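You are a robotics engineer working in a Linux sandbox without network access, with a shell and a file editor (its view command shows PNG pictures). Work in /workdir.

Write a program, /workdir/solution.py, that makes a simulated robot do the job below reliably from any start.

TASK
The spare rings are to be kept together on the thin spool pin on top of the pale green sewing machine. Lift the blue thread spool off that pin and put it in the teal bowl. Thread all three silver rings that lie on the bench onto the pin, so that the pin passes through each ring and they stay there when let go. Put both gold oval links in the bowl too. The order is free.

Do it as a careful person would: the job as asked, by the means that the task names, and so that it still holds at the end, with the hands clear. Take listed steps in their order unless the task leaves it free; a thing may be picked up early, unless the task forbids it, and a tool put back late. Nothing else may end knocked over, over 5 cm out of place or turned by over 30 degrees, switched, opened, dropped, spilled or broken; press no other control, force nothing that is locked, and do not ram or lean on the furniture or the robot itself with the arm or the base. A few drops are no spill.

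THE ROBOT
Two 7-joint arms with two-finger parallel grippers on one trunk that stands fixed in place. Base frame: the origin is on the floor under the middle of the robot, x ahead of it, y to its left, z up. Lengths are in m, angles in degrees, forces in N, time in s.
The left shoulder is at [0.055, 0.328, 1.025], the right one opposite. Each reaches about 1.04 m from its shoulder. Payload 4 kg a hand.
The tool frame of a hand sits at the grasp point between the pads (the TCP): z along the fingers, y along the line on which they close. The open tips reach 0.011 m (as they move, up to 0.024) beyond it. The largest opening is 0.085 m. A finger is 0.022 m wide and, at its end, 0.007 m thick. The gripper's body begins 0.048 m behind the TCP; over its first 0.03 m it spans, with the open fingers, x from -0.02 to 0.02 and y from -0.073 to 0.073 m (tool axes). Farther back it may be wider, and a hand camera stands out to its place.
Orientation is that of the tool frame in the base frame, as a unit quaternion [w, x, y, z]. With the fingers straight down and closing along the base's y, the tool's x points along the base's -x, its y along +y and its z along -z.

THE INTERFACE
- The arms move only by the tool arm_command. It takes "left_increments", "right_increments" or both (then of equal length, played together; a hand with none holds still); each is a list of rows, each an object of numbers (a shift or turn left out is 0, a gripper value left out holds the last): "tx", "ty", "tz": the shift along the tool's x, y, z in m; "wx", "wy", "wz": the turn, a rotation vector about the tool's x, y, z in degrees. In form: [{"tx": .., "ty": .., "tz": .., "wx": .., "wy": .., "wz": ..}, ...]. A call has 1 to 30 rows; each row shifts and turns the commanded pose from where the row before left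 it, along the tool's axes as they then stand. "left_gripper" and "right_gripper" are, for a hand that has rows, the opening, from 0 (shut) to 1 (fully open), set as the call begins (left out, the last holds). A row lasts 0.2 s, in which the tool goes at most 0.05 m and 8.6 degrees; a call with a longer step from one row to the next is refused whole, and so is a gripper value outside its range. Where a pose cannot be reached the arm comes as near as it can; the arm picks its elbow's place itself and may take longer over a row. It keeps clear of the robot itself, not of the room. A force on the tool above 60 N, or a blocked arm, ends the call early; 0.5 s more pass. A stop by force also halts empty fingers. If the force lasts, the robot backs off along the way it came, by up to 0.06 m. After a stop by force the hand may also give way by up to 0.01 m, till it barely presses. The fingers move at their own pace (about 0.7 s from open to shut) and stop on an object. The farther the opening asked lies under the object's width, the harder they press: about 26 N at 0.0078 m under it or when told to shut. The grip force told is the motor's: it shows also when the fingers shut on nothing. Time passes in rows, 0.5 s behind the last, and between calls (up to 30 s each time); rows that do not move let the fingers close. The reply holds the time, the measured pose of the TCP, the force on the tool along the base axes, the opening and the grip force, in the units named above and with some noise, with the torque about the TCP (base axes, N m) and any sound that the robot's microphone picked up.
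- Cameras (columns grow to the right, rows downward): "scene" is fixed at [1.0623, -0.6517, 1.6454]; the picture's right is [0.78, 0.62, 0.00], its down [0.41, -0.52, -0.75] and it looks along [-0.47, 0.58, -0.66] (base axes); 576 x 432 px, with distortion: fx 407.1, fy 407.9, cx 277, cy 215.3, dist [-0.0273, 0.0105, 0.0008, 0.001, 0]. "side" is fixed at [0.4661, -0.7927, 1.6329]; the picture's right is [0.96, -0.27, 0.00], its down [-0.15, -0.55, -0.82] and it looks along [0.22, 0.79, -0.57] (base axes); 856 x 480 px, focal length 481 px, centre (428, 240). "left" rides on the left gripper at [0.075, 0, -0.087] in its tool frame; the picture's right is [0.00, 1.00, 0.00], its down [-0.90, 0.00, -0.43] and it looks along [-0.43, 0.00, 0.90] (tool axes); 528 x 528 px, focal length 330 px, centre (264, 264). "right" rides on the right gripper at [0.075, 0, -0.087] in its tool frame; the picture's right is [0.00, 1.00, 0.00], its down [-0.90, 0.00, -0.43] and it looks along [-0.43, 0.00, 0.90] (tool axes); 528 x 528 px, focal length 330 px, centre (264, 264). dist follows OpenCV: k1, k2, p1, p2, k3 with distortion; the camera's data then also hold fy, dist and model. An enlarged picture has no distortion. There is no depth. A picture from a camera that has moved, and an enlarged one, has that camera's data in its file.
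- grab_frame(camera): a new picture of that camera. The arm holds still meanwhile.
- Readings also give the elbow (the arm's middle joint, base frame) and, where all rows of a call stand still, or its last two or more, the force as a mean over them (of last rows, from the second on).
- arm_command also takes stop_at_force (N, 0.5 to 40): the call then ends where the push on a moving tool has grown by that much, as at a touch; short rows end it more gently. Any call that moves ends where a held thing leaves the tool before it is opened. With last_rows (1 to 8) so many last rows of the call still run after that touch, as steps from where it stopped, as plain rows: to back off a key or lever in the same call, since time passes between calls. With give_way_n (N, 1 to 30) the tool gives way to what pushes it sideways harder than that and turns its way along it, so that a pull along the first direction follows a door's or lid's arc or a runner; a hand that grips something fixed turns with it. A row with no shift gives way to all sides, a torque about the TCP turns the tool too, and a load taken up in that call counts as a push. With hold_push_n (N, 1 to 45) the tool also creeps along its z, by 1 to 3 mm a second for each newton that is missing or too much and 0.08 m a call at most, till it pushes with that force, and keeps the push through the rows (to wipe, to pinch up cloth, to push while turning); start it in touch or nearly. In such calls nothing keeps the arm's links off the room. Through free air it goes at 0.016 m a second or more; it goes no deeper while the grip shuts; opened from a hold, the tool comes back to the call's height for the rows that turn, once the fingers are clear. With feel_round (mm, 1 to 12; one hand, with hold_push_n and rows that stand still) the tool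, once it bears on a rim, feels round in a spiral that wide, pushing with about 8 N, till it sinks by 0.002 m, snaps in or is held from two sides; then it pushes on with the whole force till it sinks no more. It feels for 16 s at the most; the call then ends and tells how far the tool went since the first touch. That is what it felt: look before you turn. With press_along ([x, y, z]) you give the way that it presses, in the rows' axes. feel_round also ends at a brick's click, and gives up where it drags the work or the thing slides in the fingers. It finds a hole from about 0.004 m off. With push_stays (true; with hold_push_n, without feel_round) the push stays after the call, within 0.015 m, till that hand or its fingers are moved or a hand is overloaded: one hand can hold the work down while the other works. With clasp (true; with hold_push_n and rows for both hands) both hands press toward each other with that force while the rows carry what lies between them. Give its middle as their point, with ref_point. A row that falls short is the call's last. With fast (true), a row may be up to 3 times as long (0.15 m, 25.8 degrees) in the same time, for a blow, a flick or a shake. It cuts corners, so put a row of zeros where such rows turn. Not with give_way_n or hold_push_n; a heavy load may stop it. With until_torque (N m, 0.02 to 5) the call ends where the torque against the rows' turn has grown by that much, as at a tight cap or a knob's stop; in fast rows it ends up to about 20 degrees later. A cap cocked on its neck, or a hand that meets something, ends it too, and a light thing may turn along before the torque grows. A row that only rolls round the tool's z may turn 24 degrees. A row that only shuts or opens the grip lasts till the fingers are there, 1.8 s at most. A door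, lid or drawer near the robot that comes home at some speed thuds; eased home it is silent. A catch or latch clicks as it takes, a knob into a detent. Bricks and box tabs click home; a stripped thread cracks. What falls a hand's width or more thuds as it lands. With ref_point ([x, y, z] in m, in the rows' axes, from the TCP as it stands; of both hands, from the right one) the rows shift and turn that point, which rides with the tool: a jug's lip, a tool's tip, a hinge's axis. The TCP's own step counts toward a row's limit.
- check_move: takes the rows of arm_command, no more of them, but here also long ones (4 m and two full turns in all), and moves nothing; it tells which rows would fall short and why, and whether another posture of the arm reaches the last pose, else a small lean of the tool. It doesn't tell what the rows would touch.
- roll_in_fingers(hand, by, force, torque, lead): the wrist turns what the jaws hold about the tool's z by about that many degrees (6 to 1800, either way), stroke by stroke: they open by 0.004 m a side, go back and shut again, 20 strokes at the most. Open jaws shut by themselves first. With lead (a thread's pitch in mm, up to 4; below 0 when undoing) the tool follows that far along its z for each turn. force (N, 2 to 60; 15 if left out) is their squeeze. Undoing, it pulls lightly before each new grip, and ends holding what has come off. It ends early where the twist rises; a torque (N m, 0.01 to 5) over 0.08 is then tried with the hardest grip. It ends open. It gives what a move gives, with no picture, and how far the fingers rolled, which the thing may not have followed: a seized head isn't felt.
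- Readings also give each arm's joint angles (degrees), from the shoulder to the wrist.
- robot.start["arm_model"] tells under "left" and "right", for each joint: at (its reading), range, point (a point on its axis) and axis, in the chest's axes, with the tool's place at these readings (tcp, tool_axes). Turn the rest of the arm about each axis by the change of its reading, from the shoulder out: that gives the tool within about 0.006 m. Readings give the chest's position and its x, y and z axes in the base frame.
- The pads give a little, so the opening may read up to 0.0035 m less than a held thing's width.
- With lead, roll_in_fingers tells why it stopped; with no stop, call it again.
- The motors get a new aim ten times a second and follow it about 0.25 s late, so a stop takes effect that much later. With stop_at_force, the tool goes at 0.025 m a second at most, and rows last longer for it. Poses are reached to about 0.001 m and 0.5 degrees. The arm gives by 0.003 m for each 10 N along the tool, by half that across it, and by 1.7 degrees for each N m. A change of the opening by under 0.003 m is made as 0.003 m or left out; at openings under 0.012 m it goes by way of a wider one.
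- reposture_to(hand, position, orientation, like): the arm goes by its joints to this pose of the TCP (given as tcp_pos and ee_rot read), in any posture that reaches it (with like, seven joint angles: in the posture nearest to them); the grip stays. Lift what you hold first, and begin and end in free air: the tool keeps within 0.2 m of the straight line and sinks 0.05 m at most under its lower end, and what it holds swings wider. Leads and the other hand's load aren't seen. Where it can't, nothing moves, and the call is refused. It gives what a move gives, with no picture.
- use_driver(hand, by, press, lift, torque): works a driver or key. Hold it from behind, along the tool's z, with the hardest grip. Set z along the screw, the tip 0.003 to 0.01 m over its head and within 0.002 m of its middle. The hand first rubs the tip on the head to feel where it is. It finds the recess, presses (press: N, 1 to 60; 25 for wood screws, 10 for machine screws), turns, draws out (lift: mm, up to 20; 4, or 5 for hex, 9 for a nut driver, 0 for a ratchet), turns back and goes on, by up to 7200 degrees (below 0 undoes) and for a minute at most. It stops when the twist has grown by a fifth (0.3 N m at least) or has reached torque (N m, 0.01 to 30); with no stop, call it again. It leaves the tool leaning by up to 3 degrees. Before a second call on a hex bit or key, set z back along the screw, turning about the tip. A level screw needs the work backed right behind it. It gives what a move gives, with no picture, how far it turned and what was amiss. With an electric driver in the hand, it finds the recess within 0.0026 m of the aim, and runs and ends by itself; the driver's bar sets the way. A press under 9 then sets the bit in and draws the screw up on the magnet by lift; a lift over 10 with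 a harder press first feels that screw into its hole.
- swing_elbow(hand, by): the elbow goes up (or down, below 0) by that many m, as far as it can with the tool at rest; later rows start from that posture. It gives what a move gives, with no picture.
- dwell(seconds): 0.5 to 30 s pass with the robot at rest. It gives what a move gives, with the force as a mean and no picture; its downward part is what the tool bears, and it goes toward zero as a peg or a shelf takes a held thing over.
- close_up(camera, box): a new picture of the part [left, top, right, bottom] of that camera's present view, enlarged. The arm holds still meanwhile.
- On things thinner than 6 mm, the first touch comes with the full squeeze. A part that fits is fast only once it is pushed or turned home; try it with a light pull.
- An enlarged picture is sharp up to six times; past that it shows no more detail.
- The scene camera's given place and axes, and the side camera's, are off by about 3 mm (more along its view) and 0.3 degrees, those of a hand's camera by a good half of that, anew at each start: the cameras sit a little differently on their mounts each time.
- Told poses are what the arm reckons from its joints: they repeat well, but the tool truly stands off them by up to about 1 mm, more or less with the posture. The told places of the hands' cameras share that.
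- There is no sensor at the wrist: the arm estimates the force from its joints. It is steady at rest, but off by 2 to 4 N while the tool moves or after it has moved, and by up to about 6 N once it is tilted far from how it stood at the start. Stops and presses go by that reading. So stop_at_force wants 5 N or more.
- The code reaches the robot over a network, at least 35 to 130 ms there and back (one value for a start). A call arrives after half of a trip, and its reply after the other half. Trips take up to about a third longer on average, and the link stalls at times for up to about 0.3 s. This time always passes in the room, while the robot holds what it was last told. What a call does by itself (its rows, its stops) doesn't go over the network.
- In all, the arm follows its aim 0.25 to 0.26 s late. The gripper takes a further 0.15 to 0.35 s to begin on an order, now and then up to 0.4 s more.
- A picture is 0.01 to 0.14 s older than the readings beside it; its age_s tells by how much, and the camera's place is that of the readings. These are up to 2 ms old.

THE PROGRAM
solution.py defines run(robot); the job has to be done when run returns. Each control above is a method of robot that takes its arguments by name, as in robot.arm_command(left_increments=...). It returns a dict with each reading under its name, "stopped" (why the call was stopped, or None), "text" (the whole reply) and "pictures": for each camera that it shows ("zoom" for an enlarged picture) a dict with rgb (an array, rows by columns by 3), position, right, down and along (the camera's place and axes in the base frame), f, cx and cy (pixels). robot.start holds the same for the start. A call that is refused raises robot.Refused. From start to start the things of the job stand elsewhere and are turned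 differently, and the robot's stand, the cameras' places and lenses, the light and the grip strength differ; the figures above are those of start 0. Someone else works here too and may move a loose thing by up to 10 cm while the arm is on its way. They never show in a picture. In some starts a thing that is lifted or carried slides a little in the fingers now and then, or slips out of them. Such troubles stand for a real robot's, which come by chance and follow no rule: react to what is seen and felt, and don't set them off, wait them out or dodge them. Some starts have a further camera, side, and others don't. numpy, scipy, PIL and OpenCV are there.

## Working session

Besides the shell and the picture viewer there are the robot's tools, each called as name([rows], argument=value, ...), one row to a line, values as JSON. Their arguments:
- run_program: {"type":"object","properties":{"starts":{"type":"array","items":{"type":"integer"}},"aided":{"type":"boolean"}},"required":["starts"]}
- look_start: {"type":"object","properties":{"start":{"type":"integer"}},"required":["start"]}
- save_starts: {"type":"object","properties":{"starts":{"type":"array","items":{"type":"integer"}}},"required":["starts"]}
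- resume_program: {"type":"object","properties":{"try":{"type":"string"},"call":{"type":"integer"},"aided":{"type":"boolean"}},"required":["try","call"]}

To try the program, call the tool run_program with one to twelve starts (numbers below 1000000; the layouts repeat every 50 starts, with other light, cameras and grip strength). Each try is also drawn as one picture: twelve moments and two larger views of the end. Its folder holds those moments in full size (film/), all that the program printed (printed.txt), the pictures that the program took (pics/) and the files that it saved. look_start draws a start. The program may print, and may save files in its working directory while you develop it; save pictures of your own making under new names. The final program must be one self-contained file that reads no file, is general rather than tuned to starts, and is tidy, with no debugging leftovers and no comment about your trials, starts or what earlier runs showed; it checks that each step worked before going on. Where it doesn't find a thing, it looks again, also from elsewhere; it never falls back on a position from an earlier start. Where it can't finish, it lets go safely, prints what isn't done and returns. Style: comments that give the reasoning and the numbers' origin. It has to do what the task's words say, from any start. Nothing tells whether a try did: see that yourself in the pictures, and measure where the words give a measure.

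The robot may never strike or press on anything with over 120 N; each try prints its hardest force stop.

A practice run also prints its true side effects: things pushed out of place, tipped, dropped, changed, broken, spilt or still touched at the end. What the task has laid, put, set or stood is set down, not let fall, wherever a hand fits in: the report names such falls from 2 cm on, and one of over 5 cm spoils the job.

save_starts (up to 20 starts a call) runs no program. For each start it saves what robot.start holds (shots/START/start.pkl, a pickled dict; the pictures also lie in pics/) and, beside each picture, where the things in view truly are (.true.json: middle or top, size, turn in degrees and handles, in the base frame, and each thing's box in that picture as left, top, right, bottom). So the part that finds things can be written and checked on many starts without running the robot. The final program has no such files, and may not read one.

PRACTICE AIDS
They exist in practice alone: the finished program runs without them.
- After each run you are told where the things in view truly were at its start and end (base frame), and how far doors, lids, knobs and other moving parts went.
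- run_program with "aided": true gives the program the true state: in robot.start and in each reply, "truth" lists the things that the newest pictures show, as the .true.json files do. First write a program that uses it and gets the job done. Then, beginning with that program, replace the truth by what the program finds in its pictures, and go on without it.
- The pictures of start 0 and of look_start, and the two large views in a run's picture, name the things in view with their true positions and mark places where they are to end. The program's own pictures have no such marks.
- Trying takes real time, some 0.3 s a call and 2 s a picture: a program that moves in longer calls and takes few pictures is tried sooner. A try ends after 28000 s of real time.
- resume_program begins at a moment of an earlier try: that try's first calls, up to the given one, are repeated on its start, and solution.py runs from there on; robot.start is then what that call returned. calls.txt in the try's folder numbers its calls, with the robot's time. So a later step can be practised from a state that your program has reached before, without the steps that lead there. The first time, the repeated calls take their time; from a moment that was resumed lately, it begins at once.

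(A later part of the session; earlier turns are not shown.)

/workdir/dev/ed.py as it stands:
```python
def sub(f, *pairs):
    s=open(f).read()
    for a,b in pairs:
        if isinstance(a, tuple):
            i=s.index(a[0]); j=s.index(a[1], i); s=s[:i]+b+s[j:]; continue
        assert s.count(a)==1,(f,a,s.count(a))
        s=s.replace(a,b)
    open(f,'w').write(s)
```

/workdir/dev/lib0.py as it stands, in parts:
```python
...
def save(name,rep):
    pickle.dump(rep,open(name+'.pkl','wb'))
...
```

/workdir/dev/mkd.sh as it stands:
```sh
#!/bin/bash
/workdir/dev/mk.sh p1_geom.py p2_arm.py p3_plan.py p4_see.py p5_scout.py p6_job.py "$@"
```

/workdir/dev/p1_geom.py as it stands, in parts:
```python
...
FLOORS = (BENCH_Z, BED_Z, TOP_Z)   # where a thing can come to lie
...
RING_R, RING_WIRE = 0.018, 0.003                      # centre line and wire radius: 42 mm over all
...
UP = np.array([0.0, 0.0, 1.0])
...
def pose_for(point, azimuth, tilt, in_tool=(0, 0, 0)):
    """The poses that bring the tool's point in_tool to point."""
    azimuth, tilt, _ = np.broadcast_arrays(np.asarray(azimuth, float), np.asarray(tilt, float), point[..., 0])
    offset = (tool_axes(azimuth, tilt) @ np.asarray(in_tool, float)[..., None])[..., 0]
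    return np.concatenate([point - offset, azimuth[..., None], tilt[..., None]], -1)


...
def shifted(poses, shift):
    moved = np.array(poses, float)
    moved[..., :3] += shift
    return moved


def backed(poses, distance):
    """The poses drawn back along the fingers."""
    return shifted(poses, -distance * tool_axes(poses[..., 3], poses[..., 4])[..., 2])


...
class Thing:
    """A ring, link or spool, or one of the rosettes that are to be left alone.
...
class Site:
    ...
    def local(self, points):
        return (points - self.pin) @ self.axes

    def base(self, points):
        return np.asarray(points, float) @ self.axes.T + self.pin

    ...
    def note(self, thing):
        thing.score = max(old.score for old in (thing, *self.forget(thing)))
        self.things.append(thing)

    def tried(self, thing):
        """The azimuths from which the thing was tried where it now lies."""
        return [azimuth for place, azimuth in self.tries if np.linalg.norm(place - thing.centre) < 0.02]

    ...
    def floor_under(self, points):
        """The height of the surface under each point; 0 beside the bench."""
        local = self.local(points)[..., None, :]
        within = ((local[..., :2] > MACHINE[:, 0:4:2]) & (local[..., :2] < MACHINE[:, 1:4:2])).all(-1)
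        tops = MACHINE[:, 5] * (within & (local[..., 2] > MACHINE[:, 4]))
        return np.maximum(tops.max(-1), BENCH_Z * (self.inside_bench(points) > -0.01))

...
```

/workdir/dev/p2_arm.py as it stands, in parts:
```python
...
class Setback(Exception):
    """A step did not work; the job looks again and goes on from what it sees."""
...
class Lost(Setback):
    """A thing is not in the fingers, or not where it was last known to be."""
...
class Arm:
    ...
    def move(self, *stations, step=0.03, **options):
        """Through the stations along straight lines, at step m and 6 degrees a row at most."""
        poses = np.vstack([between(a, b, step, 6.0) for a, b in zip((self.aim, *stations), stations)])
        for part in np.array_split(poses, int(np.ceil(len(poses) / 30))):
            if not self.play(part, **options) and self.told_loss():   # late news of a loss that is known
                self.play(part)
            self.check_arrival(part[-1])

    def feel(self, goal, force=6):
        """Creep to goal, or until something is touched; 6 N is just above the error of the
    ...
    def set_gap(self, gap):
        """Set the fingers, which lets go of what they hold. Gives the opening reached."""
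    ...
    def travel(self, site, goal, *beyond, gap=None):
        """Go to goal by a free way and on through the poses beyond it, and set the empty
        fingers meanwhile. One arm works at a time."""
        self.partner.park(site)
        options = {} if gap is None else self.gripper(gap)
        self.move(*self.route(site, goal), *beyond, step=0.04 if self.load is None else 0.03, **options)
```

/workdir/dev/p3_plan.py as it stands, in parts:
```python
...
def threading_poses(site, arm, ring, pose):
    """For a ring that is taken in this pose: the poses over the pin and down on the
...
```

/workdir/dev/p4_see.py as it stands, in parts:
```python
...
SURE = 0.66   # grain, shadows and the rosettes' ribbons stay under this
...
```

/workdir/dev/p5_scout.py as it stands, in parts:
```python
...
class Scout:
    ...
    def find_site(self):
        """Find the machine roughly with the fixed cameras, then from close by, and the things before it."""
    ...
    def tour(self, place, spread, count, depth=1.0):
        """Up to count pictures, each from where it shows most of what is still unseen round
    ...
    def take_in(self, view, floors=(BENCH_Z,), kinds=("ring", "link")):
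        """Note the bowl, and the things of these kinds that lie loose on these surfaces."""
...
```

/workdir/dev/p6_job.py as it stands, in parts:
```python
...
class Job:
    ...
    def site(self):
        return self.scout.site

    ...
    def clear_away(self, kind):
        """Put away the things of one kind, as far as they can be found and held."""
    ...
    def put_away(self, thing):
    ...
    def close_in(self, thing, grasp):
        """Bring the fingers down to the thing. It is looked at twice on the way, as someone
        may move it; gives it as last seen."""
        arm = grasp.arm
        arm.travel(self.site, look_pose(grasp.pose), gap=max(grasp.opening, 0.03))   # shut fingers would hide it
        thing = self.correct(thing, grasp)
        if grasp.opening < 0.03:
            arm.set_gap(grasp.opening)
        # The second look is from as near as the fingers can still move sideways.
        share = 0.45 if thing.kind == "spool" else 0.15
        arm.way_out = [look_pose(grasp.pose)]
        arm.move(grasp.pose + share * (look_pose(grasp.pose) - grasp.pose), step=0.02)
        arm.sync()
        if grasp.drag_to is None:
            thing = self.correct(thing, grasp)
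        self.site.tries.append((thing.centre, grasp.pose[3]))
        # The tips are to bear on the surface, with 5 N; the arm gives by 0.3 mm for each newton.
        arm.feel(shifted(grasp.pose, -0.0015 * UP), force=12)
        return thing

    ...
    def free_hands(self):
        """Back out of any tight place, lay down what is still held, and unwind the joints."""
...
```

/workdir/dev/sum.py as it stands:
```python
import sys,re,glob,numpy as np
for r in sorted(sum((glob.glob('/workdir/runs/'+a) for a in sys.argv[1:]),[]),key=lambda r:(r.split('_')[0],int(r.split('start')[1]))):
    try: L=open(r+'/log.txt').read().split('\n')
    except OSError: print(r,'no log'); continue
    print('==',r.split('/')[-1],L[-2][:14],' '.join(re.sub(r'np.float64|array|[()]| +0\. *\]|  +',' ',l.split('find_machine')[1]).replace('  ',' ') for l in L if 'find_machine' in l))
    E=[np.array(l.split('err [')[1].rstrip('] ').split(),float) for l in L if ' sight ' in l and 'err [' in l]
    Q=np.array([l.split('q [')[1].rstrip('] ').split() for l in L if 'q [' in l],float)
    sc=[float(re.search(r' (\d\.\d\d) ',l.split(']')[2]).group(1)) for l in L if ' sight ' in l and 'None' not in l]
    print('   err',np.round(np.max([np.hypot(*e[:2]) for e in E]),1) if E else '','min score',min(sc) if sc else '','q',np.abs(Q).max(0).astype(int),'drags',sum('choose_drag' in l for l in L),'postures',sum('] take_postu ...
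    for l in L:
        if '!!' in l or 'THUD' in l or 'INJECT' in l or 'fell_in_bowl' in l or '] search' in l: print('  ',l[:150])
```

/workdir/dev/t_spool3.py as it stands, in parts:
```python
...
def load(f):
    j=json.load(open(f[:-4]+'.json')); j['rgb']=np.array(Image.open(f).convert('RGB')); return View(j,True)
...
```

run_program(starts=[15,16,17,18,19,20,21,24,25,26,27,4], aided=true)

```text
start 15: the program ran to its end; ended at 329 s after 132 calls; force stops 0; side effects: none; picture: runs/027_start15/film.png
truly, at the start (base frame, m): thread spool middle [0.885, -0.1, 1.092], turned -90.0 degrees; bowl middle [0.617, 0.248, 0.831], turned -100.0 degrees; harness ring middle [0.61, -0.308, 0.803], turned 104.0 degrees; spool pin top [0.885, -0.1, 1.07], turned -90.0 degrees; harness ring middle [0.836, -0.346, 0.803], turned 116.0 degrees; harness ring middle [0.704, -0.286, 0.803], turned -121.0 degrees; hook link middle [0.737, 0.011, 0.802], turned -69.0 degrees; hook link middle [0.589, 0.097, 0.802], turned 115.0 degrees
truly, at the end (base frame, m): thread spool middle [0.614, 0.243, 0.828], turned -26.0 degrees; bowl middle [0.617, 0.248, 0.831], turned -100.0 degrees; harness ring middle [0.885, -0.099, 1.073], turned 88.0 degrees; spool pin top [0.885, -0.1, 1.07], turned -90.0 degrees; harness ring middle [0.885, -0.101, 1.085], turned 132.0 degrees; harness ring middle [0.883, -0.1, 1.079], turned 174.0 degrees; hook link middle [0.616, 0.246, 0.806], turned 66.0 degrees; hook link middle [0.615, 0.245, 0.811], turned -110.0 degrees
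truly, parts that move: presser foot lifter slides from 0 (shut) to 30 (open) mm: 0.3 at the start, 0.3 to 0.3 on the way, 0.3 at the end; sewing machine start button slides from 0 (shut) to 3 (open) mm: -0 at the start, -0 to -0 on the way, -0 at the end; ribbon drawer slides from 0 (shut) to 340 (open) mm: 0 at the start, 0 to 0 on the way, 0 at the end; sewing machine hand wheel turns from 0 (shut) to 360 (open) degrees: -0 at the start, -0 to -0 on the way, -0 at the end; bells drawer slides from 0 (shut) to 120 (open) mm: 0 at the start, 0 to 0 on the way, 0 at the end
ring: it slipped out of the fingers
Done: spool and links in the bowl, rings on the pin.

start 16: the program ran to its end; ended at 255 s after 103 calls; force stops 0; side effects: none; picture: runs/027_start16/film.png
truly, at the start (base frame, m): thread spool middle [0.885, 0.0, 1.092], turned -90.0 degrees; bowl middle [0.689, 0.312, 0.831], turned -120.0 degrees; harness ring middle [0.877, -0.188, 0.803], turned -177.0 degrees; spool pin top [0.885, 0.0, 1.07], turned -90.0 degrees; harness ring middle [0.819, -0.143, 0.803], turned -9.0 degrees; harness ring middle [0.531, -0.161, 0.803], turned -176.0 degrees; hook link middle [0.634, -0.142, 0.802], turned -63.0 degrees; hook link middle [0.603, 0.094, 0.802], turned 10.0 degrees
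truly, at the end (base frame, m): thread spool middle [0.688, 0.311, 0.828], turned -46.0 degrees; bowl middle [0.689, 0.312, 0.831], turned -120.0 degrees; harness ring middle [0.887, 0.0, 1.085], turned -168.0 degrees; spool pin top [0.885, 0.0, 1.07], turned -90.0 degrees; harness ring middle [0.886, -0.003, 1.079], turned -30.0 degrees; harness ring middle [0.886, -0.002, 1.073], turned -152.0 degrees; hook link middle [0.683, 0.308, 0.811], turned 42.0 degrees; hook link middle [0.687, 0.308, 0.806], turned 43.0 degrees
truly, parts that move: sewing machine start button slides from 0 (shut) to 3 (open) mm: -0 at the start, -0 to -0 on the way, -0 at the end; sewing machine hand wheel turns from 0 (shut) to 360 (open) degrees: -0 at the start, -0 to -0 on the way, -0 at the end; ribbon drawer slides from 0 (shut) to 340 (open) mm: 0 at the start, 0 to 0 on the way, 0 at the end; bells drawer slides from 0 (shut) to 120 (open) mm: 0 at the start, 0 to 0 on the way, 0 at the end; presser foot lifter slides from 0 (shut) to 30 (open) mm: 0.3 at the start, 0.3 to 0.3 on the way, 0.3 at the end
Done: spool and links in the bowl, rings on the pin.

start 17: the program ran to its end; ended at 444 s after 184 calls; force stops 0; side effects: none; picture: runs/027_start17/film.png
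truly, at the start (base frame, m): thread spool middle [0.885, -0.1, 1.092], turned -90.0 degrees; bowl middle [0.679, 0.154, 0.831], turned 43.0 degrees; harness ring middle [0.687, 0.0, 0.803], turned -3.0 degrees; spool pin top [0.885, -0.1, 1.07], turned -90.0 degrees; harness ring middle [0.804, -0.311, 0.803], turned 138.0 degrees; harness ring middle [0.694, -0.213, 0.803], turned 3.0 degrees; hook link middle [0.714, -0.295, 0.802], turned -14.0 degrees; hook link middle [0.549, -0.081, 0.802], turned -48.0 degrees
truly, at the end (base frame, m): thread spool middle [0.677, 0.153, 0.828], turned -118.0 degrees; bowl middle [0.679, 0.154, 0.831], turned 43.0 degrees; harness ring middle [0.878, -0.102, 1.073], turned 0.0 degrees; spool pin top [0.885, -0.1, 1.07], turned -90.0 degrees; harness ring middle [0.877, -0.101, 1.079], turned 152.0 degrees; harness ring middle [0.879, -0.101, 1.085], turned 6.0 degrees; hook link middle [0.676, 0.153, 0.811], turned 53.0 degrees; hook link middle [0.675, 0.152, 0.806], turned -46.0 degrees
truly, parts that move: sewing machine start button slides from 0 (shut) to 3 (open) mm: -0 at the start, -0 to -0 on the way, -0 at the end; ribbon drawer slides from 0 (shut) to 340 (open) mm: 0 at the start, 0 to 0 on the way, 0 at the end; presser foot lifter slides from 0 (shut) to 30 (open) mm: 0.3 at the start, 0.3 to 0.3 on the way, 0.3 at the end; sewing machine hand wheel turns from 0 (shut) to 360 (open) degrees: -0 at the start, -0 to -0 on the way, -0 at the end; bells drawer slides from 0 (shut) to 120 (open) mm: 0 at the start, 0 to 0 on the way, 0 at the end; snaps drawer slides from 0 (shut) to 120 (open) mm: 0 at the start, 0 to 0 on the way, 0 at the end; button press ram slides from 0 (shut) to 45 (open) mm: -0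 at the start, -0 to -0 on the way, -0 at the end; felt drawer slides from 0 (shut) to 340 (open) mm: 0 at the start, 0 to 0 on the way, 0 at the end
ring: it is not where it was seen
ring: it does not show round the pin
ring: it is not where it was seen
Not done: 1 ring(s) not on the pin

start 18: the program ran to its end; ended at 260 s after 112 calls; force stops 0; side effects: none; picture: runs/027_start18/film.png
truly, at the start (base frame, m): thread spool middle [0.935, 0.0, 1.092], turned -90.0 degrees; bowl middle [0.726, 0.195, 0.831], turned -57.0 degrees; harness ring middle [0.748, -0.045, 0.803], turned 78.0 degrees; spool pin top [0.935, 0.0, 1.07], turned -90.0 degrees; harness ring middle [0.898, -0.294, 0.803], turned 3.0 degrees; harness ring middle [0.768, -0.156, 0.803], turned 101.0 degrees; hook link middle [0.577, -0.106, 0.802], turned 61.0 degrees; hook link middle [0.633, 0.053, 0.802], turned -86.0 degrees
truly, at the end (base frame, m): thread spool middle [0.727, 0.186, 0.828], turned -146.0 degrees; bowl middle [0.726, 0.195, 0.831], turned -57.0 degrees; harness ring middle [0.93, -0.002, 1.073], turned 74.0 degrees; spool pin top [0.935, 0.0, 1.07], turned -90.0 degrees; harness ring middle [0.934, -0.001, 1.085], turned 66.0 degrees; harness ring middle [0.935, 0.0, 1.079], turned 105.0 degrees; hook link middle [0.724, 0.197, 0.806], turned 123.0 degrees; hook link middle [0.721, 0.196, 0.811], turned -56.0 degrees
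truly, parts that move: sewing machine start button slides from 0 (shut) to 3 (open) mm: -0 at the start, -0 to -0 on the way, -0 at the end; sewing machine hand wheel turns from 0 (shut) to 360 (open) degrees: -0 at the start, -0 to -0 on the way, -0 at the end; ribbon drawer slides from 0 (shut) to 340 (open) mm: 0 at the start, 0 to 0 on the way, 0 at the end; presser foot lifter slides from 0 (shut) to 30 (open) mm: 0.3 at the start, 0.3 to 0.3 on the way, 0.3 at the end; bells drawer slides from 0 (shut) to 120 (open) mm: 0 at the start, 0 to 0 on the way, 0 at the end
ring: the jaws shut to 32 mm and do not have it
Done: spool and links in the bowl, rings on the pin.

start 19: the program ran to its end; ended at 436 s after 159 calls; force stops 0; side effects: none; picture: runs/027_start19/film.png
truly, at the start (base frame, m): thread spool middle [0.885, -0.05, 1.092], turned -90.0 degrees; bowl middle [0.555, 0.217, 0.831], turned 7.0 degrees; harness ring middle [0.64, 0.064, 0.803], turned 46.0 degrees; spool pin top [0.885, -0.05, 1.07], turned -90.0 degrees; harness ring middle [0.712, -0.279, 0.803], turned -42.0 degrees; harness ring middle [0.593, -0.224, 0.803], turned 38.0 degrees; hook link middle [0.665, -0.158, 0.802], turned -27.0 degrees; hook link middle [0.755, -0.021, 0.802], turned -6.0 degrees
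truly, at the end (base frame, m): thread spool middle [0.557, 0.221, 0.828], turned 0.0 degrees; bowl middle [0.555, 0.217, 0.831], turned 7.0 degrees; harness ring middle [0.886, -0.049, 1.079], turned 31.0 degrees; spool pin top [0.885, -0.05, 1.07], turned -90.0 degrees; harness ring middle [0.886, -0.05, 1.085], turned -88.0 degrees; harness ring middle [0.885, -0.048, 1.073], turned 73.0 degrees; hook link middle [0.554, 0.217, 0.806], turned 109.0 degrees; hook link middle [0.554, 0.215, 0.811], turned 105.0 degrees
truly, parts that move: sewing machine start button slides from 0 (shut) to 3 (open) mm: -0 at the start, -0 to -0 on the way, -0 at the end; ribbon drawer slides from 0 (shut) to 340 (open) mm: 0 at the start, 0 to 0 on the way, 0 at the end; presser foot lifter slides from 0 (shut) to 30 (open) mm: 0.3 at the start, 0.3 to 0.3 on the way, 0.3 at the end; sewing machine hand wheel turns from 0 (shut) to 360 (open) degrees: -0 at the start, -0 to -0 on the way, -0 at the end; bells drawer slides from 0 (shut) to 120 (open) mm: 0 at the start, 0 to 0 on the way, 0 at the end
link: the jaws shut to 14 mm and do not have it
link: the jaws shut to 14 mm and do not have it
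ring: the jaws shut to 32 mm and do not have it
Done: spool and links in the bowl, rings on the pin.

start 20: the program ran to its end; ended at 255 s after 104 calls; force stops 0; side effects: none; picture: runs/027_start20/film.png
truly, at the start (base frame, m): thread spool middle [0.885, 0.0, 1.092], turned -90.0 degrees; bowl middle [0.681, 0.292, 0.831], turned 49.0 degrees; harness ring middle [0.555, -0.189, 0.803], turned 15.0 degrees; spool pin top [0.885, 0.0, 1.07], turned -90.0 degrees; harness ring middle [0.654, -0.116, 0.803], turned -135.0 degrees; harness ring middle [0.58, 0.005, 0.803], turned 42.0 degrees; hook link middle [0.549, -0.119, 0.802], turned -51.0 degrees; hook link middle [0.545, 0.217, 0.802], turned 76.0 degrees
truly, at the end (base frame, m): thread spool middle [0.683, 0.291, 0.828], turned -48.0 degrees; bowl middle [0.681, 0.292, 0.831], turned 49.0 degrees; harness ring middle [0.884, -0.002, 1.073], turned 41.0 degrees; spool pin top [0.885, 0.0, 1.07], turned -90.0 degrees; harness ring middle [0.887, 0.001, 1.079], turned -134.0 degrees; harness ring middle [0.887, -0.001, 1.085], turned 18.0 degrees; hook link middle [0.678, 0.288, 0.806], turned 57.0 degrees; hook link middle [0.68, 0.291, 0.811], turned 48.0 degrees
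truly, parts that move: sewing machine start button slides from 0 (shut) to 3 (open) mm: -0 at the start, -0 to -0 on the way, -0 at the end; sewing machine hand wheel turns from 0 (shut) to 360 (open) degrees: -0 at the start, -0 to -0 on the way, -0 at the end; ribbon drawer slides from 0 (shut) to 340 (open) mm: 0 at the start, 0 to 0 on the way, 0 at the end; presser foot lifter slides from 0 (shut) to 30 (open) mm: 0.3 at the start, 0.3 to 0.3 on the way, 0.3 at the end; bells drawer slides from 0 (shut) to 120 (open) mm: 0 at the start, 0 to 0 on the way, 0 at the end
Done: spool and links in the bowl, rings on the pin.

start 21: the program ran to its end; ended at 428 s after 173 calls; force stops 0; side effects: none; picture: runs/027_start21/film.png
truly, at the start (base frame, m): thread spool middle [0.935, -0.05, 1.092], turned -90.0 degrees; bowl middle [0.616, 0.174, 0.831], turned -41.0 degrees; harness ring middle [0.603, -0.122, 0.803], turned -94.0 degrees; spool pin top [0.935, -0.05, 1.07], turned -90.0 degrees; harness ring middle [0.792, -0.013, 0.803], turned 3.0 degrees; harness ring middle [0.71, -0.26, 0.803], turned 53.0 degrees; hook link middle [0.702, -0.131, 0.802], turned -60.0 degrees; hook link middle [0.798, 0.183, 0.802], turned 12.0 degrees
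truly, at the end (base frame, m): thread spool middle [0.622, 0.177, 0.824], turned 179.0 degrees; bowl middle [0.616, 0.174, 0.831], turned -40.0 degrees; harness ring middle [0.933, -0.045, 1.079], turned -65.0 degrees; spool pin top [0.935, -0.05, 1.07], turned -90.0 degrees; harness ring middle [0.929, -0.049, 1.073], turned 0.0 degrees; harness ring middle [0.931, -0.049, 1.085], turned 56.0 degrees; hook link middle [0.623, 0.169, 0.806], turned -118.0 degrees; hook link middle [0.601, 0.175, 0.808], turned 77.0 degrees
truly, parts that move: sewing machine start button slides from 0 (shut) to 3 (open) mm: -0 at the start, -0 to -0 on the way, -0 at the end; sewing machine hand wheel turns from 0 (shut) to 360 (open) degrees: -0 at the start, -0 to -0 on the way, -0 at the end; ribbon drawer slides from 0 (shut) to 340 (open) mm: 0 at the start, 0 to 0 on the way, 0 at the end; presser foot lifter slides from 0 (shut) to 30 (open) mm: 0.3 at the start, 0.3 to 0.3 on the way, 0.3 at the end; bells drawer slides from 0 (shut) to 120 (open) mm: 0 at the start, 0 to 0 on the way, 0 at the end
link: it is not where it was seen
link: it slipped out of the fingers
link: it is in the bowl, but may have fallen in instead of being set down
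link: it lies otherwise than was thought
link: it slipped out of the fingers
link: it slipped out of the fingers
ring: it slipped out of the fingers
Done: spool and links in the bowl, rings on the pin.

start 24: the program ran to its end; ended at 317 s after 113 calls; force stops 0; side effects: none; picture: runs/027_start24/film.png
truly, at the start (base frame, m): thread spool middle [0.935, -0.05, 1.092], turned -90.0 degrees; bowl middle [0.754, 0.105, 0.831], turned 80.0 degrees; harness ring middle [0.703, -0.28, 0.803], turned -23.0 degrees; spool pin top [0.935, -0.05, 1.07], turned -90.0 degrees; harness ring middle [0.587, -0.266, 0.803], turned -155.0 degrees; harness ring middle [0.66, -0.125, 0.803], turned 128.0 degrees; hook link middle [0.589, 0.068, 0.802], turned 66.0 degrees; hook link middle [0.75, -0.021, 0.802], turned -157.0 degrees
truly, at the end (base frame, m): thread spool middle [0.761, 0.101, 0.828], turned -112.0 degrees; bowl middle [0.754, 0.105, 0.831], turned 80.0 degrees; harness ring middle [0.935, -0.054, 1.085], turned 0.0 degrees; spool pin top [0.935, -0.05, 1.07], turned -90.0 degrees; harness ring middle [0.935, -0.053, 1.073], turned -109.0 degrees; harness ring middle [0.933, -0.054, 1.079], turned 137.0 degrees; hook link middle [0.758, 0.107, 0.806], turned 32.0 degrees; hook link middle [0.752, 0.104, 0.811], turned 144.0 degrees
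truly, parts that move: sewing machine start button slides from 0 (shut) to 3 (open) mm: -0 at the start, -0 to -0 on the way, -0 at the end; sewing machine hand wheel turns from 0 (shut) to 360 (open) degrees: -0 at the start, -0 to -0 on the way, -0 at the end; ribbon drawer slides from 0 (shut) to 340 (open) mm: 0 at the start, 0 to 0 on the way, 0 at the end; presser foot lifter slides from 0 (shut) to 30 (open) mm: 0.3 at the start, 0.3 to 0.3 on the way, 0.3 at the end; bells drawer slides from 0 (shut) to 120 (open) mm: 0 at the start, 0 to 0 on the way, 0 at the end
Done: spool and links in the bowl, rings on the pin.

start 25: the program ran to its end; ended at 395 s after 155 calls; force stops 0; side effects: harness ring was dropped, not set down; harness ring was let fall 30 cm into its place; picture: runs/027_start25/film.png
truly, at the start (base frame, m): thread spool middle [0.935, -0.05, 1.092], turned -90.0 degrees; bowl middle [0.729, 0.241, 0.831], turned 95.0 degrees; harness ring middle [0.738, -0.066, 0.803], turned 112.0 degrees; spool pin top [0.935, -0.05, 1.07], turned -90.0 degrees; harness ring middle [0.831, -0.193, 0.803], turned -8.0 degrees; harness ring middle [0.604, -0.061, 0.803], turned -126.0 degrees; hook link middle [0.595, 0.028, 0.802], turned -65.0 degrees; hook link middle [0.726, 0.079, 0.802], turned -31.0 degrees
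truly, at the end (base frame, m): thread spool middle [0.718, 0.249, 0.823], turned -35.0 degrees; bowl middle [0.729, 0.241, 0.831], turned 95.0 degrees; harness ring middle [0.794, 0.235, 0.803], turned 108.0 degrees; spool pin top [0.935, -0.05, 1.07], turned -90.0 degrees; harness ring middle [0.937, -0.048, 1.079], turned -53.0 degrees; harness ring middle [0.933, -0.047, 1.073], turned -156.0 degrees; hook link middle [0.733, 0.243, 0.806], turned 50.0 degrees; hook link middle [0.735, 0.234, 0.81], turned 62.0 degrees
truly, parts that move: sewing machine start button slides from 0 (shut) to 3 (open) mm: -0 at the start, -0 to -0 on the way, -0 at the end; sewing machine hand wheel turns from 0 (shut) to 360 (open) degrees: -0 at the start, -0 to -0 on the way, -0 at the end; ribbon drawer slides from 0 (shut) to 340 (open) mm: 0 at the start, 0 to 0 on the way, 0 at the end; presser foot lifter slides from 0 (shut) to 30 (open) mm: 0.3 at the start, 0.3 to 0.3 on the way, 0.3 at the end; bells drawer slides from 0 (shut) to 120 (open) mm: 0 at the start, 0 to 0 on the way, 0 at the end
ring: the jaws shut to 32 mm and do not have it
ring: the jaws shut to 32 mm and do not have it
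ring: it slipped out of the fingers
ring: it slipped out of the fingers
ring: no hand can get at it
ring: no hand can get at it
ring: no hand can get at it
ring: no hand can get at it
ring: no hand can get at it
ring: no hand can get at it
Not done: 1 ring(s) not on the pin

start 26: the program ran to its end; ended at 281 s after 116 calls; force stops 0; side effects: none; picture: runs/027_start26/film.png
truly, at the start (base frame, m): thread spool middle [0.935, -0.1, 1.092], turned -90.0 degrees; bowl middle [0.742, 0.228, 0.831], turned -9.0 degrees; harness ring middle [0.874, -0.372, 0.803], turned -121.0 degrees; spool pin top [0.935, -0.1, 1.07], turned -90.0 degrees; harness ring middle [0.67, -0.161, 0.803], turned -96.0 degrees; harness ring middle [0.598, -0.075, 0.803], turned 128.0 degrees; hook link middle [0.632, 0.026, 0.802], turned 45.0 degrees; hook link middle [0.775, -0.111, 0.802], turned -153.0 degrees
truly, at the end (base frame, m): thread spool middle [0.739, 0.223, 0.828], turned -53.0 degrees; bowl middle [0.744, 0.229, 0.831], turned -7.0 degrees; harness ring middle [0.932, -0.102, 1.085], turned -123.0 degrees; spool pin top [0.935, -0.1, 1.07], turned -90.0 degrees; harness ring middle [0.931, -0.1, 1.079], turned -95.0 degrees; harness ring middle [0.93, -0.101, 1.073], turned 138.0 degrees; hook link middle [0.746, 0.228, 0.806], turned 55.0 degrees; hook link middle [0.746, 0.234, 0.811], turned -141.0 degrees
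truly, parts that move: sewing machine start button slides from 0 (shut) to 3 (open) mm: -0 at the start, -0 to -0 on the way, -0 at the end; sewing machine hand wheel turns from 0 (shut) to 360 (open) degrees: -0 at the start, -0 to -0 on the way, -0 at the end; ribbon drawer slides from 0 (shut) to 340 (open) mm: 0 at the start, 0 to 0 on the way, 0 at the end; presser foot lifter slides from 0 (shut) to 30 (open) mm: 0.3 at the start, 0.3 to 0.3 on the way, 0.3 at the end; bells drawer slides from 0 (shut) to 120 (open) mm: 0 at the start, 0 to 0 on the way, 0 at the end
spool: it lies otherwise than was thought
Done: spool and links in the bowl, rings on the pin.

start 27: the program ran to its end; ended at 350 s after 138 calls; force stops 0; side effects: none; picture: runs/027_start27/film.png
truly, at the start (base frame, m): thread spool middle [0.885, 0.05, 1.092], turned -90.0 degrees; bowl middle [0.578, 0.349, 0.831], turned 1.0 degrees; harness ring middle [0.714, -0.139, 0.803], turned 133.0 degrees; spool pin top [0.885, 0.05, 1.07], turned -90.0 degrees; harness ring middle [0.88, -0.099, 0.803], turned -129.0 degrees; harness ring middle [0.603, 0.051, 0.803], turned 59.0 degrees; hook link middle [0.728, 0.284, 0.802], turned 77.0 degrees; hook link middle [0.693, -0.035, 0.802], turned 128.0 degrees
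truly, at the end (base frame, m): thread spool middle [0.576, 0.344, 0.828], turned -14.0 degrees; bowl middle [0.579, 0.35, 0.831], turned 0.0 degrees; harness ring middle [0.884, 0.049, 1.079], turned 149.0 degrees; spool pin top [0.885, 0.05, 1.07], turned -90.0 degrees; harness ring middle [0.883, 0.046, 1.085], turned -140.0 degrees; harness ring middle [0.883, 0.049, 1.073], turned 87.0 degrees; hook link middle [0.576, 0.345, 0.806], turned 74.0 degrees; hook link middle [0.578, 0.353, 0.811], turned 72.0 degrees
truly, parts that move: sewing machine hand wheel turns from 0 (shut) to 360 (open) degrees: -0 at the start, -0 to -0 on the way, -0 at the end; sewing machine start button slides from 0 (shut) to 3 (open) mm: -0 at the start, -0 to -0 on the way, -0 at the end; hutch lamp switch turns from 0 (shut) to 50 (open) degrees: 50 at the start, 50 to 50 on the way, 50 at the end; ribbon drawer slides from 0 (shut) to 340 (open) mm: 0 at the start, 0 to 0 on the way, 0 at the end; presser foot lifter slides from 0 (shut) to 30 (open) mm: 0.3 at the start, 0.3 to 0.3 on the way, 0.3 at the end; bells drawer slides from 0 (shut) to 120 (open) mm: 0 at the start, 0 to 0 on the way, 0 at the end
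link: it slipped out of the fingers
Done: spool and links in the bowl, rings on the pin.

start 4: the program ran to its end; ended at 327 s after 128 calls; force stops 0; side effects: hook link was let fall 5 cm into its place; picture: runs/027_start4/film.png
truly, at the start (base frame, m): thread spool middle [0.885, -0.05, 1.092], turned -90.0 degrees; bowl middle [0.639, 0.256, 0.831], turned 166.0 degrees; harness ring middle [0.81, -0.227, 0.803], turned 21.0 degrees; spool pin top [0.885, -0.05, 1.07], turned -90.0 degrees; harness ring middle [0.73, -0.219, 0.803], turned -170.0 degrees; harness ring middle [0.664, -0.017, 0.803], turned 74.0 degrees; hook link middle [0.595, -0.053, 0.802], turned -51.0 degrees; hook link middle [0.576, 0.03, 0.802], turned -113.0 degrees
truly, at the end (base frame, m): thread spool middle [0.624, 0.261, 0.825], turned -20.0 degrees; bowl middle [0.639, 0.256, 0.831], turned 166.0 degrees; harness ring middle [0.89, -0.059, 1.079], turned 30.0 degrees; spool pin top [0.885, -0.05, 1.07], turned -90.0 degrees; harness ring middle [0.877, -0.044, 1.081], turned -121.0 degrees; harness ring middle [0.883, -0.051, 1.073], turned 65.0 degrees; hook link middle [0.63, 0.257, 0.806], turned 72.0 degrees; hook link middle [0.645, 0.26, 0.809], turned -95.0 degrees
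truly, parts that move: sewing machine start button slides from 0 (shut) to 3 (open) mm: -0 at the start, -0 to -0 on the way, -0 at the end; ribbon drawer slides from 0 (shut) to 340 (open) mm: 0 at the start, 0 to 0 on the way, 0 at the end; presser foot lifter slides from 0 (shut) to 30 (open) mm: 0.3 at the start, 0.3 to 0.3 on the way, 0.3 at the end; sewing machine hand wheel turns from 0 (shut) to 360 (open) degrees: -0 at the start, -0 to -0 on the way, -0 at the end; bells drawer slides from 0 (shut) to 120 (open) mm: 0 at the start, 0 to 0 on the way, 0 at the end
link: it slipped out of the fingers
link: it is in the bowl, but may have fallen in instead of being set down
ring: it slipped out of the fingers
Done: spool and links in the bowl, rings on the pin.
```

```bash
cd /workdir/dev; python3 sum.py '027*' | grep -v "\] search\|no hand can" | cut -c1-135; python3 grasps.py '027*'
```

```text
== 027_start4 [326.5 #128]      [ 0.8839, -0.0525, ,  0.7 ,  0.77     [ 0.8946, -0.0483, ,  0.0 ,  0.78 
   err 2.8 min score 0.87 q [113  69  86 125 143 112 154] drags 0 postures 6
   [ 78.1 #26] !! move Lost it slipped out of the fingers [0.6294 0.2335 0.8476]
   [103.1 #35]  fell_in_bowl True
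   [225.4 #89] !! move Lost it slipped out of the fingers [ 0.7317 -0.2176  0.8228]
   [251.7 #102] !! feel Lost it slipped out of the fingers [ 0.8851 -0.0481  1.0813]
== 027_start15 [324.5 #131]      [ 0.8842, -0.1047, ,  0.6 ,  0.77     [ 0.8901, -0.1011, ,  -0.0 ,  0.76 
   err 2.2 min score 0.87 q [113  65  86 127 146 107 164] drags 0 postures 6
   [242.7 #94]    THUD
   [244.2 #95] !! move Lost it slipped out of the fingers [ 0.8479 -0.1097  1.1179]
== 027_start16 [255.0 #103]      [ 0.8794, -0.0017, ,  -0.9 ,  0.6     [ 0.89 , -0.0032, ,  -0.2 ,  0.79 
   err 1.8 min score 0.86 q [106  69 117 117  74 108 167] drags 0 postures 3
== 027_start17 [444.4 #184]      [ 0.8834, -0.0996, ,  0.0 ,  0.71     [ 0.89 , -0.0994, ,  -0.1 ,  0.73 
   err 4.6 min score 0.87 q [112  69  96 126 148 109 155] drags 0 postures 6
   [177.3 #63] !! correct Lost it is not where it was seen [0.6888 0.0006 0.803 ]
   [255.2 #101] !! onto_pin Lost it does not show round the pin [ 0.8804 -0.1006  1.082 ]
   [261.3 #105]  fell_in_bowl False
   [317.9 #127] !! correct Lost it is not where it was seen [ 0.6936 -0.5498  0.803 ]
   [326.1 #131]  fell_in_bowl False
== 027_start18 [255.0 #111]      [ 0.9388, -0.0101, ,  0.7 ,  0.76     [ 0.9386, -0.0028, ,  -0.8 ,  0.68 
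   err 3.4 min score 0.78 q [113  76  91 112 140 108 151] drags 0 postures 2
   [216.3 #90] !! lift Lost the jaws shut to 32 mm and do not have it [ 0.8964 -0.2946  0.803 ]
== 027_start19 [436.2 #159]      [ 0.8852, -0.0505, ,  0.7 ,  0.68     [ 0.8918, -0.0524, ,  0.1 ,  0.74 
   err 2.4 min score 0.87 q [113  78  86 127 150 107 160] drags 1 postures 6
   [101.0 #40] !! lift Lost the jaws shut to 14 mm and do not have it [ 0.7541 -0.0214  0.802 ]
   [129.5 #51] !! lift Lost the jaws shut to 14 mm and do not have it [ 0.7556 -0.0203  0.802 ]
   [321.5 #119] !! lift Lost the jaws shut to 32 mm and do not have it [ 0.7105 -0.2795  0.803 ]
== 027_start20 [255.0 #104]      [0.8812, 0.0051, ,  -0.3 ,  0.73     [ 0.8921, -0.002 , ,  -0.3 ,  0.79 
   err 2.2 min score 0.86 q [ 94  57 103 125  50 108 167] drags 0 postures 4
== 027_start21 [424.4 #172]      [ 0.9266, -0.0515, ,  -0.2 ,  0.73     [ 0.9396, -0.0481, ,  0.4 ,  0.76 
   err 3.1 min score 0.86 q [176  74 148 130 140 108 167] drags 2 postures 4
   [ 54.4 #16] !! correct Lost it is not where it was seen [ 0.7012 -0.1297  0.802 ]
   [ 84.2 #30] !! move Lost it slipped out of the fingers [0.6159 0.1746 0.836 ]
   [106.1 #38]  fell_in_bowl True
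   [111.7 #40] !! correct Setback it lies otherwise than was thought 
   [123.1 #48] !! move Lost it slipped out of the fingers [0.7952 0.1836 0.8317]
   [173.5 #69]    THUD
   [175.1 #70] !! move Lost it slipped out of the fingers [0.6158 0.0687 0.8953]
   [210.1 #83] !! move Stuck the right arm did not get there (None) 
   [241.8 #96] !! feel Lost it slipped out of the fingers [0.616  0.1744 0.813 ]
   [388.6 #152] !! move Lost it slipped out of the fingers [ 0.725  -0.1346  0.8725]
== 027_start24 [317.1 #112]      [ 0.9363, -0.0527, ,  0.1 ,  0.72     [ 0.9414, -0.0494, ,  0.1 ,  0.75 
   err 2.6 min score 0.86 q [113  70 110 128 147 112 157] drags 0 postures 8
   [240.7 #88] !! take_posture Stuck the right arm cannot take its posture: it found no way there; nothing moved 
== 027_start25 [394.6 #155]      [ 0.9338, -0.0466, ,  0.3 ,  0.76     [ 0.9432, -0.0496, ,  0.0 ,  0.78 
   err 4.7 min score 0.87 q [114  78  86 125 140 107 154] drags 6 postures 9
   [105.3 #40] !! feel Lost it slipped out of the fingers [0.7296 0.2432 0.8173]
   [208.8 #82] !! lift Lost the jaws shut to 32 mm and do not have it [ 0.7412 -0.065   0.803 ]
   [225.1 #92] !! lift Lost the jaws shut to 32 mm and do not have it [ 0.8338 -0.1918  0.803 ]
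   [246.4 #103]    THUD
   [248.0 #104] !! move Lost it slipped out of the fingers [ 0.7698 -0.0592  0.9685]
   [304.3 #128]    THUD
   [305.9 #129] !! move Lost it slipped out of the fingers [ 0.8802 -0.0605  1.118 ]
   [336.5 #135]  fell_in_bowl False
== 027_start26 [280.7 #116]      [ 0.9338, -0.1033, ,  -0.0 ,  0.66     [ 0.9435, -0.0987, ,  -0.3 ,  0.71 
   err 3.8 min score 0.88 q [114  74  86 125 143 107 154] drags 0 postures 2
   [130.1 #54] !! correct Setback it lies otherwise than was thought 
== 027_start27 [349.6 #137]      [0.8833, 0.0564, ,  -0.2 ,  0.51     [0.8841, 0.0517, ,  -0.9 ,  0.71     [0.8877, 0.0518, ,  -0.1 ,  
   err 5.8 min score 0.85 q [113  70  86 126 171 108 174] drags 0 postures 8
   [ 93.4 #35] !! move Lost it slipped out of the fingers [0.6472 0.1674 0.8433]
   [267.2 #102] !! take_posture Stuck the left arm cannot take its posture: it found no way there; nothing moved 
ring 41 ok: tilt,dz,Fz,ahead,side,gap mean [49.6  0.1  0.5  0.6  0.6 41. ] min [44.3 -1.  -2.3 -1.5 -1.5 40.3] max [52.2  1.6  4.8  3.3  5.1 42. ]
  ring 027_start15 r tilt 48 dz -0.2 Fz -0.2 ahead -1.1 side -0.9 gap 41.6 lost 39cm
  ring 027_start18 r tilt 52 dz -0.2 Fz -0.6 ahead -1.6 side -0.5 gap 31.6 MISS
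  ring 027_start19 r tilt 48 dz 0.0 Fz -0.3 ahead -0.7 side -1.4 gap 31.5 MISS
  ring 027_start21 r tilt 52 dz 0.2 Fz 0.5 ahead 1.0 side 1.2 gap 40.4 lost 15cm
  ring 027_start25 r tilt 52 dz -0.2 Fz 4.4 ahead 2.7 side 0.7 gap 41.2 lost 17cm
  ring 027_start25 r tilt 52 dz -0.2 Fz 1.7 ahead 2.6 side -1.0 gap 40.4 lost 34cm
  ring 027_start4 r tilt 48 dz 0.5 Fz 0.2 ahead 1.8 side 1.8 gap 40.3 lost 2cm
link 29 ok: tilt,dz,Fz,ahead,side,gap mean [40.5  0.6  1.2 -0.  -0.1 24.7] min [31.9 -0.5 -1.6 -2.6 -3.  24.4] max [44.3  2.   3.9  1.7  4.4 25. ]
  link 027_start19 r tilt 44 dz 0.0 Fz -0.5 ahead -0.9 side -0.5 gap 14.5 MISS
  link 027_start19 r tilt 44 dz -0.2 Fz -0.7 ahead -0.2 side -1.3 gap 14.5 MISS
  link 027_start21 l tilt 40 dz 0.9 Fz 1.4 ahead -1.9 side -0.5 gap 24.4 lost 25cm
  link 027_start21 l tilt 36 dz 0.6 Fz 1.4 ahead -1.8 side 0.6 gap 24.0 lost 3cm
  link 027_start21 r tilt 36 dz 0.1 Fz 0.3 ahead 0.4 side -0.2 gap 24.4 lost 18cm
  link 027_start27 l tilt 40 dz 0.5 Fz 1.0 ahead 0.0 side -0.1 gap 24.8 lost 21cm
  link 027_start4 l tilt 40 dz 0.4 Fz 4.4 ahead -0.6 side 2.8 gap 24.4 lost 29cm
```

```bash
cd /workdir/runs; grep -n -B5 "does not show round" 027_start17/log.txt | cut -c1-170; grep -A12 "\] search" 027_start15/log.txt | grep "put_away ring" | head -2; python3 - <<'EOF'
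import json,glob,numpy as np
from PIL import Image
def crop(f,p,h,size=450):
    j=json.load(open(f[:-4]+'.json'))
    l=(np.array(p)-j['position'])@np.array([j['right'],j['down'],j['along']]).T
    x,y=l[:2]/l[2]*j['f']+[j['cx'],j['cy']]; r=h/l[2]*j['f']
    return Image.open(f).convert('RGB').crop((x-r,y-r,x+r,y+r)).resize((size,size),Image.LANCZOS)
F=sorted(f for f in glob.glob('027_start17/pics/*.png') if '/000' not in f)
L=[l for l in open('027_start17/log.txt') if ' picture ' in l]
i=[k for k,l in enumerate(L) if l.startswith('[255.2')][0]
print(F[i],F[i+1])
ims=[crop(F[i],[.885,-.1,1.08],.05),crop('/workdir/shots/0/pics/000_side.png',[.885,-.1,1.0],.16) if 0 else crop(F[i+1],[.885,-.14,1.05],.12),crop(F[i+2],[.885,-.14,1.0],.16)]
W=Image.new('RGB',(450*3,450))
for k,im in enumerate(ims): W.paste(im,(450*k,0))
W.save('/tmp/sp.png')
EOF
```

```text
157-[243.9 #95]  set_gap 0.0310 -> 0.0413
158-[245.0 #96]  route [[-0.14, -0.0, 1.14], [-0.05, -0.01, 1.14]]
159-[252.1 #98]  feel 0.0004 right [ 0.871 -0.103  1.105 15.992 50.113] gap 0.0413 F [-1.7, 0.6, 2.7] q [  2  48 -36  50  41  40 -20]
160-[253.2 #99]  set_gap 0.0550 -> 0.0555
161-[255.2 #101]  picture right [ 0.827 -0.116  1.179 15.47  50.062] gap 0.0555 F [-2.9, 0.2, -1.0] q [  0  40 -38  52  37  46 -19]
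162:[255.2 #101] !! onto_pin Lost it does not show round the pin [ 0.8804 -0.1006  1.082 ]
[250.8 #99] put_away ring [ 0.69  -0.194  0.803] up 0.86
027_start17/pics/126_right.png 027_start17/pics/129_right.png
```

View /tmp/sp.png

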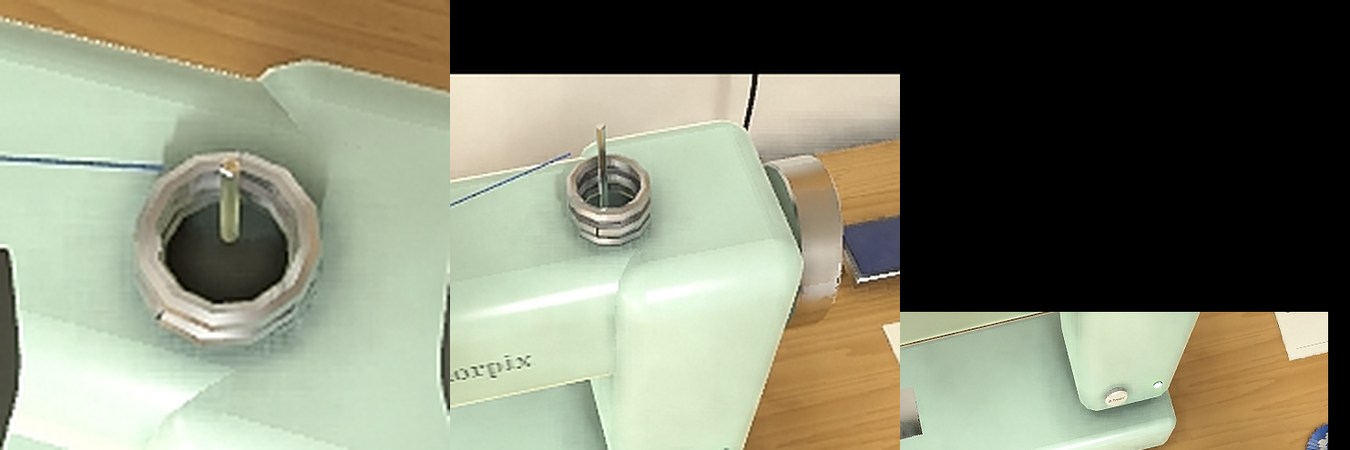

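```bash
cd /workdir/dev; python3 - <<'EOF'
import sys; sys.path.insert(0,'/workdir/dev')
from ed import sub
sub('p6_job.py',
('''        # The tips are to bear on the surface, with 5 N; the arm gives by 0.3 mm for each newton.
        arm.feel(shifted(grasp.pose, -0.0015 * UP), force=12)
''','''        # The tips must bear on the surface even if the hand is 2 mm off. The arm gives by 0.4 mm for each newton.
        arm.feel(shifted(grasp.pose, -0.0035 * UP), force=12)
'''))
EOF
cat > x_drop.py <<'EOF'

FRONT = [(u, -0.04, 1.081) for u in (-0.04, -0.14, -0.05, -0.11, -0.06, -0.10, -0.07, -0.09, -0.08)]
WHEEL = [(0, v, 1.081) for v in (-0.08, -0.15, -0.09, -0.14, -0.10, -0.13, -0.11, -0.12)] + [(0, -0.03, 1.12), (-0.012, -0.03, 1.12)]
def run(robot):
    job = Job(robot); job.scout.find_site(); site = job.site
    job.clear_away('spool')
    places = list(FRONT if site.pin[1] < -0.03 else WHEEL) * 2
    def rings():
        T = [t for c in ('scene',) for t in robot.grab_frame(camera=c)['truth'] if t['name'] == 'harness ring']
        return [np.array(t['centre']) for t in T]
    def drop(arm, ring, pose):
        p = places.pop(0); over = threading_poses(site, arm, ring, pose)[0]
        goal = pose_for(site.base(p), over[3], over[4], arm.load[:, :3].mean(0))
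        arm.travel(site, shifted(goal, 0.02 * UP), goal)
        arm.set_gap(0.055); robot.dwell(seconds=3)
        arm.move(shifted(backed(arm.aim, 0.05), 0.05 * UP))
        new = [c for c in rings() if all(np.linalg.norm(c - t.centre) > 0.015 for t in site.things if t.kind == 'ring')]
        print((np.array(p) * 1000).astype(int), '->', [(site.local(c) * 1000).astype(int).tolist() for c in new])
        if not new: raise Lost('x', site.base(p))
        for c in new:
            f = site.floor_under(c + 0.01 * UP)
            if f > 0 and abs(c[2] - f) < 0.012: site.note(Thing('ring', np.array([*c[:2], f + RING_WIRE]), UP, 0.9))
            else: gone.append(c)
        raise Setback('')
    job.onto_pin = drop; gone = []
    for _ in range(40):
        R = [t for t in site.things if t.kind == 'ring' and t.score > SURE and len(site.tried(t)) < 3]
        if not places or not R: break
        site.tries = [x for x in site.tries if any(np.linalg.norm(x[0] - t.centre) < 0.02 for t in R)]
        try:
            job.free_hands(); job.put_away(max(R, key=lambda t: t.centre[2]))
        except Setback as e:
            if str(e): print('  ', e)
            if isinstance(e, Lost):
                for view in job.scout.tour(e.place, 0.1, 3): job.scout.take_in(view, FLOORS, {'ring'})
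EOF
./mkd.sh x_drop.py
```

```text
(no output)
```

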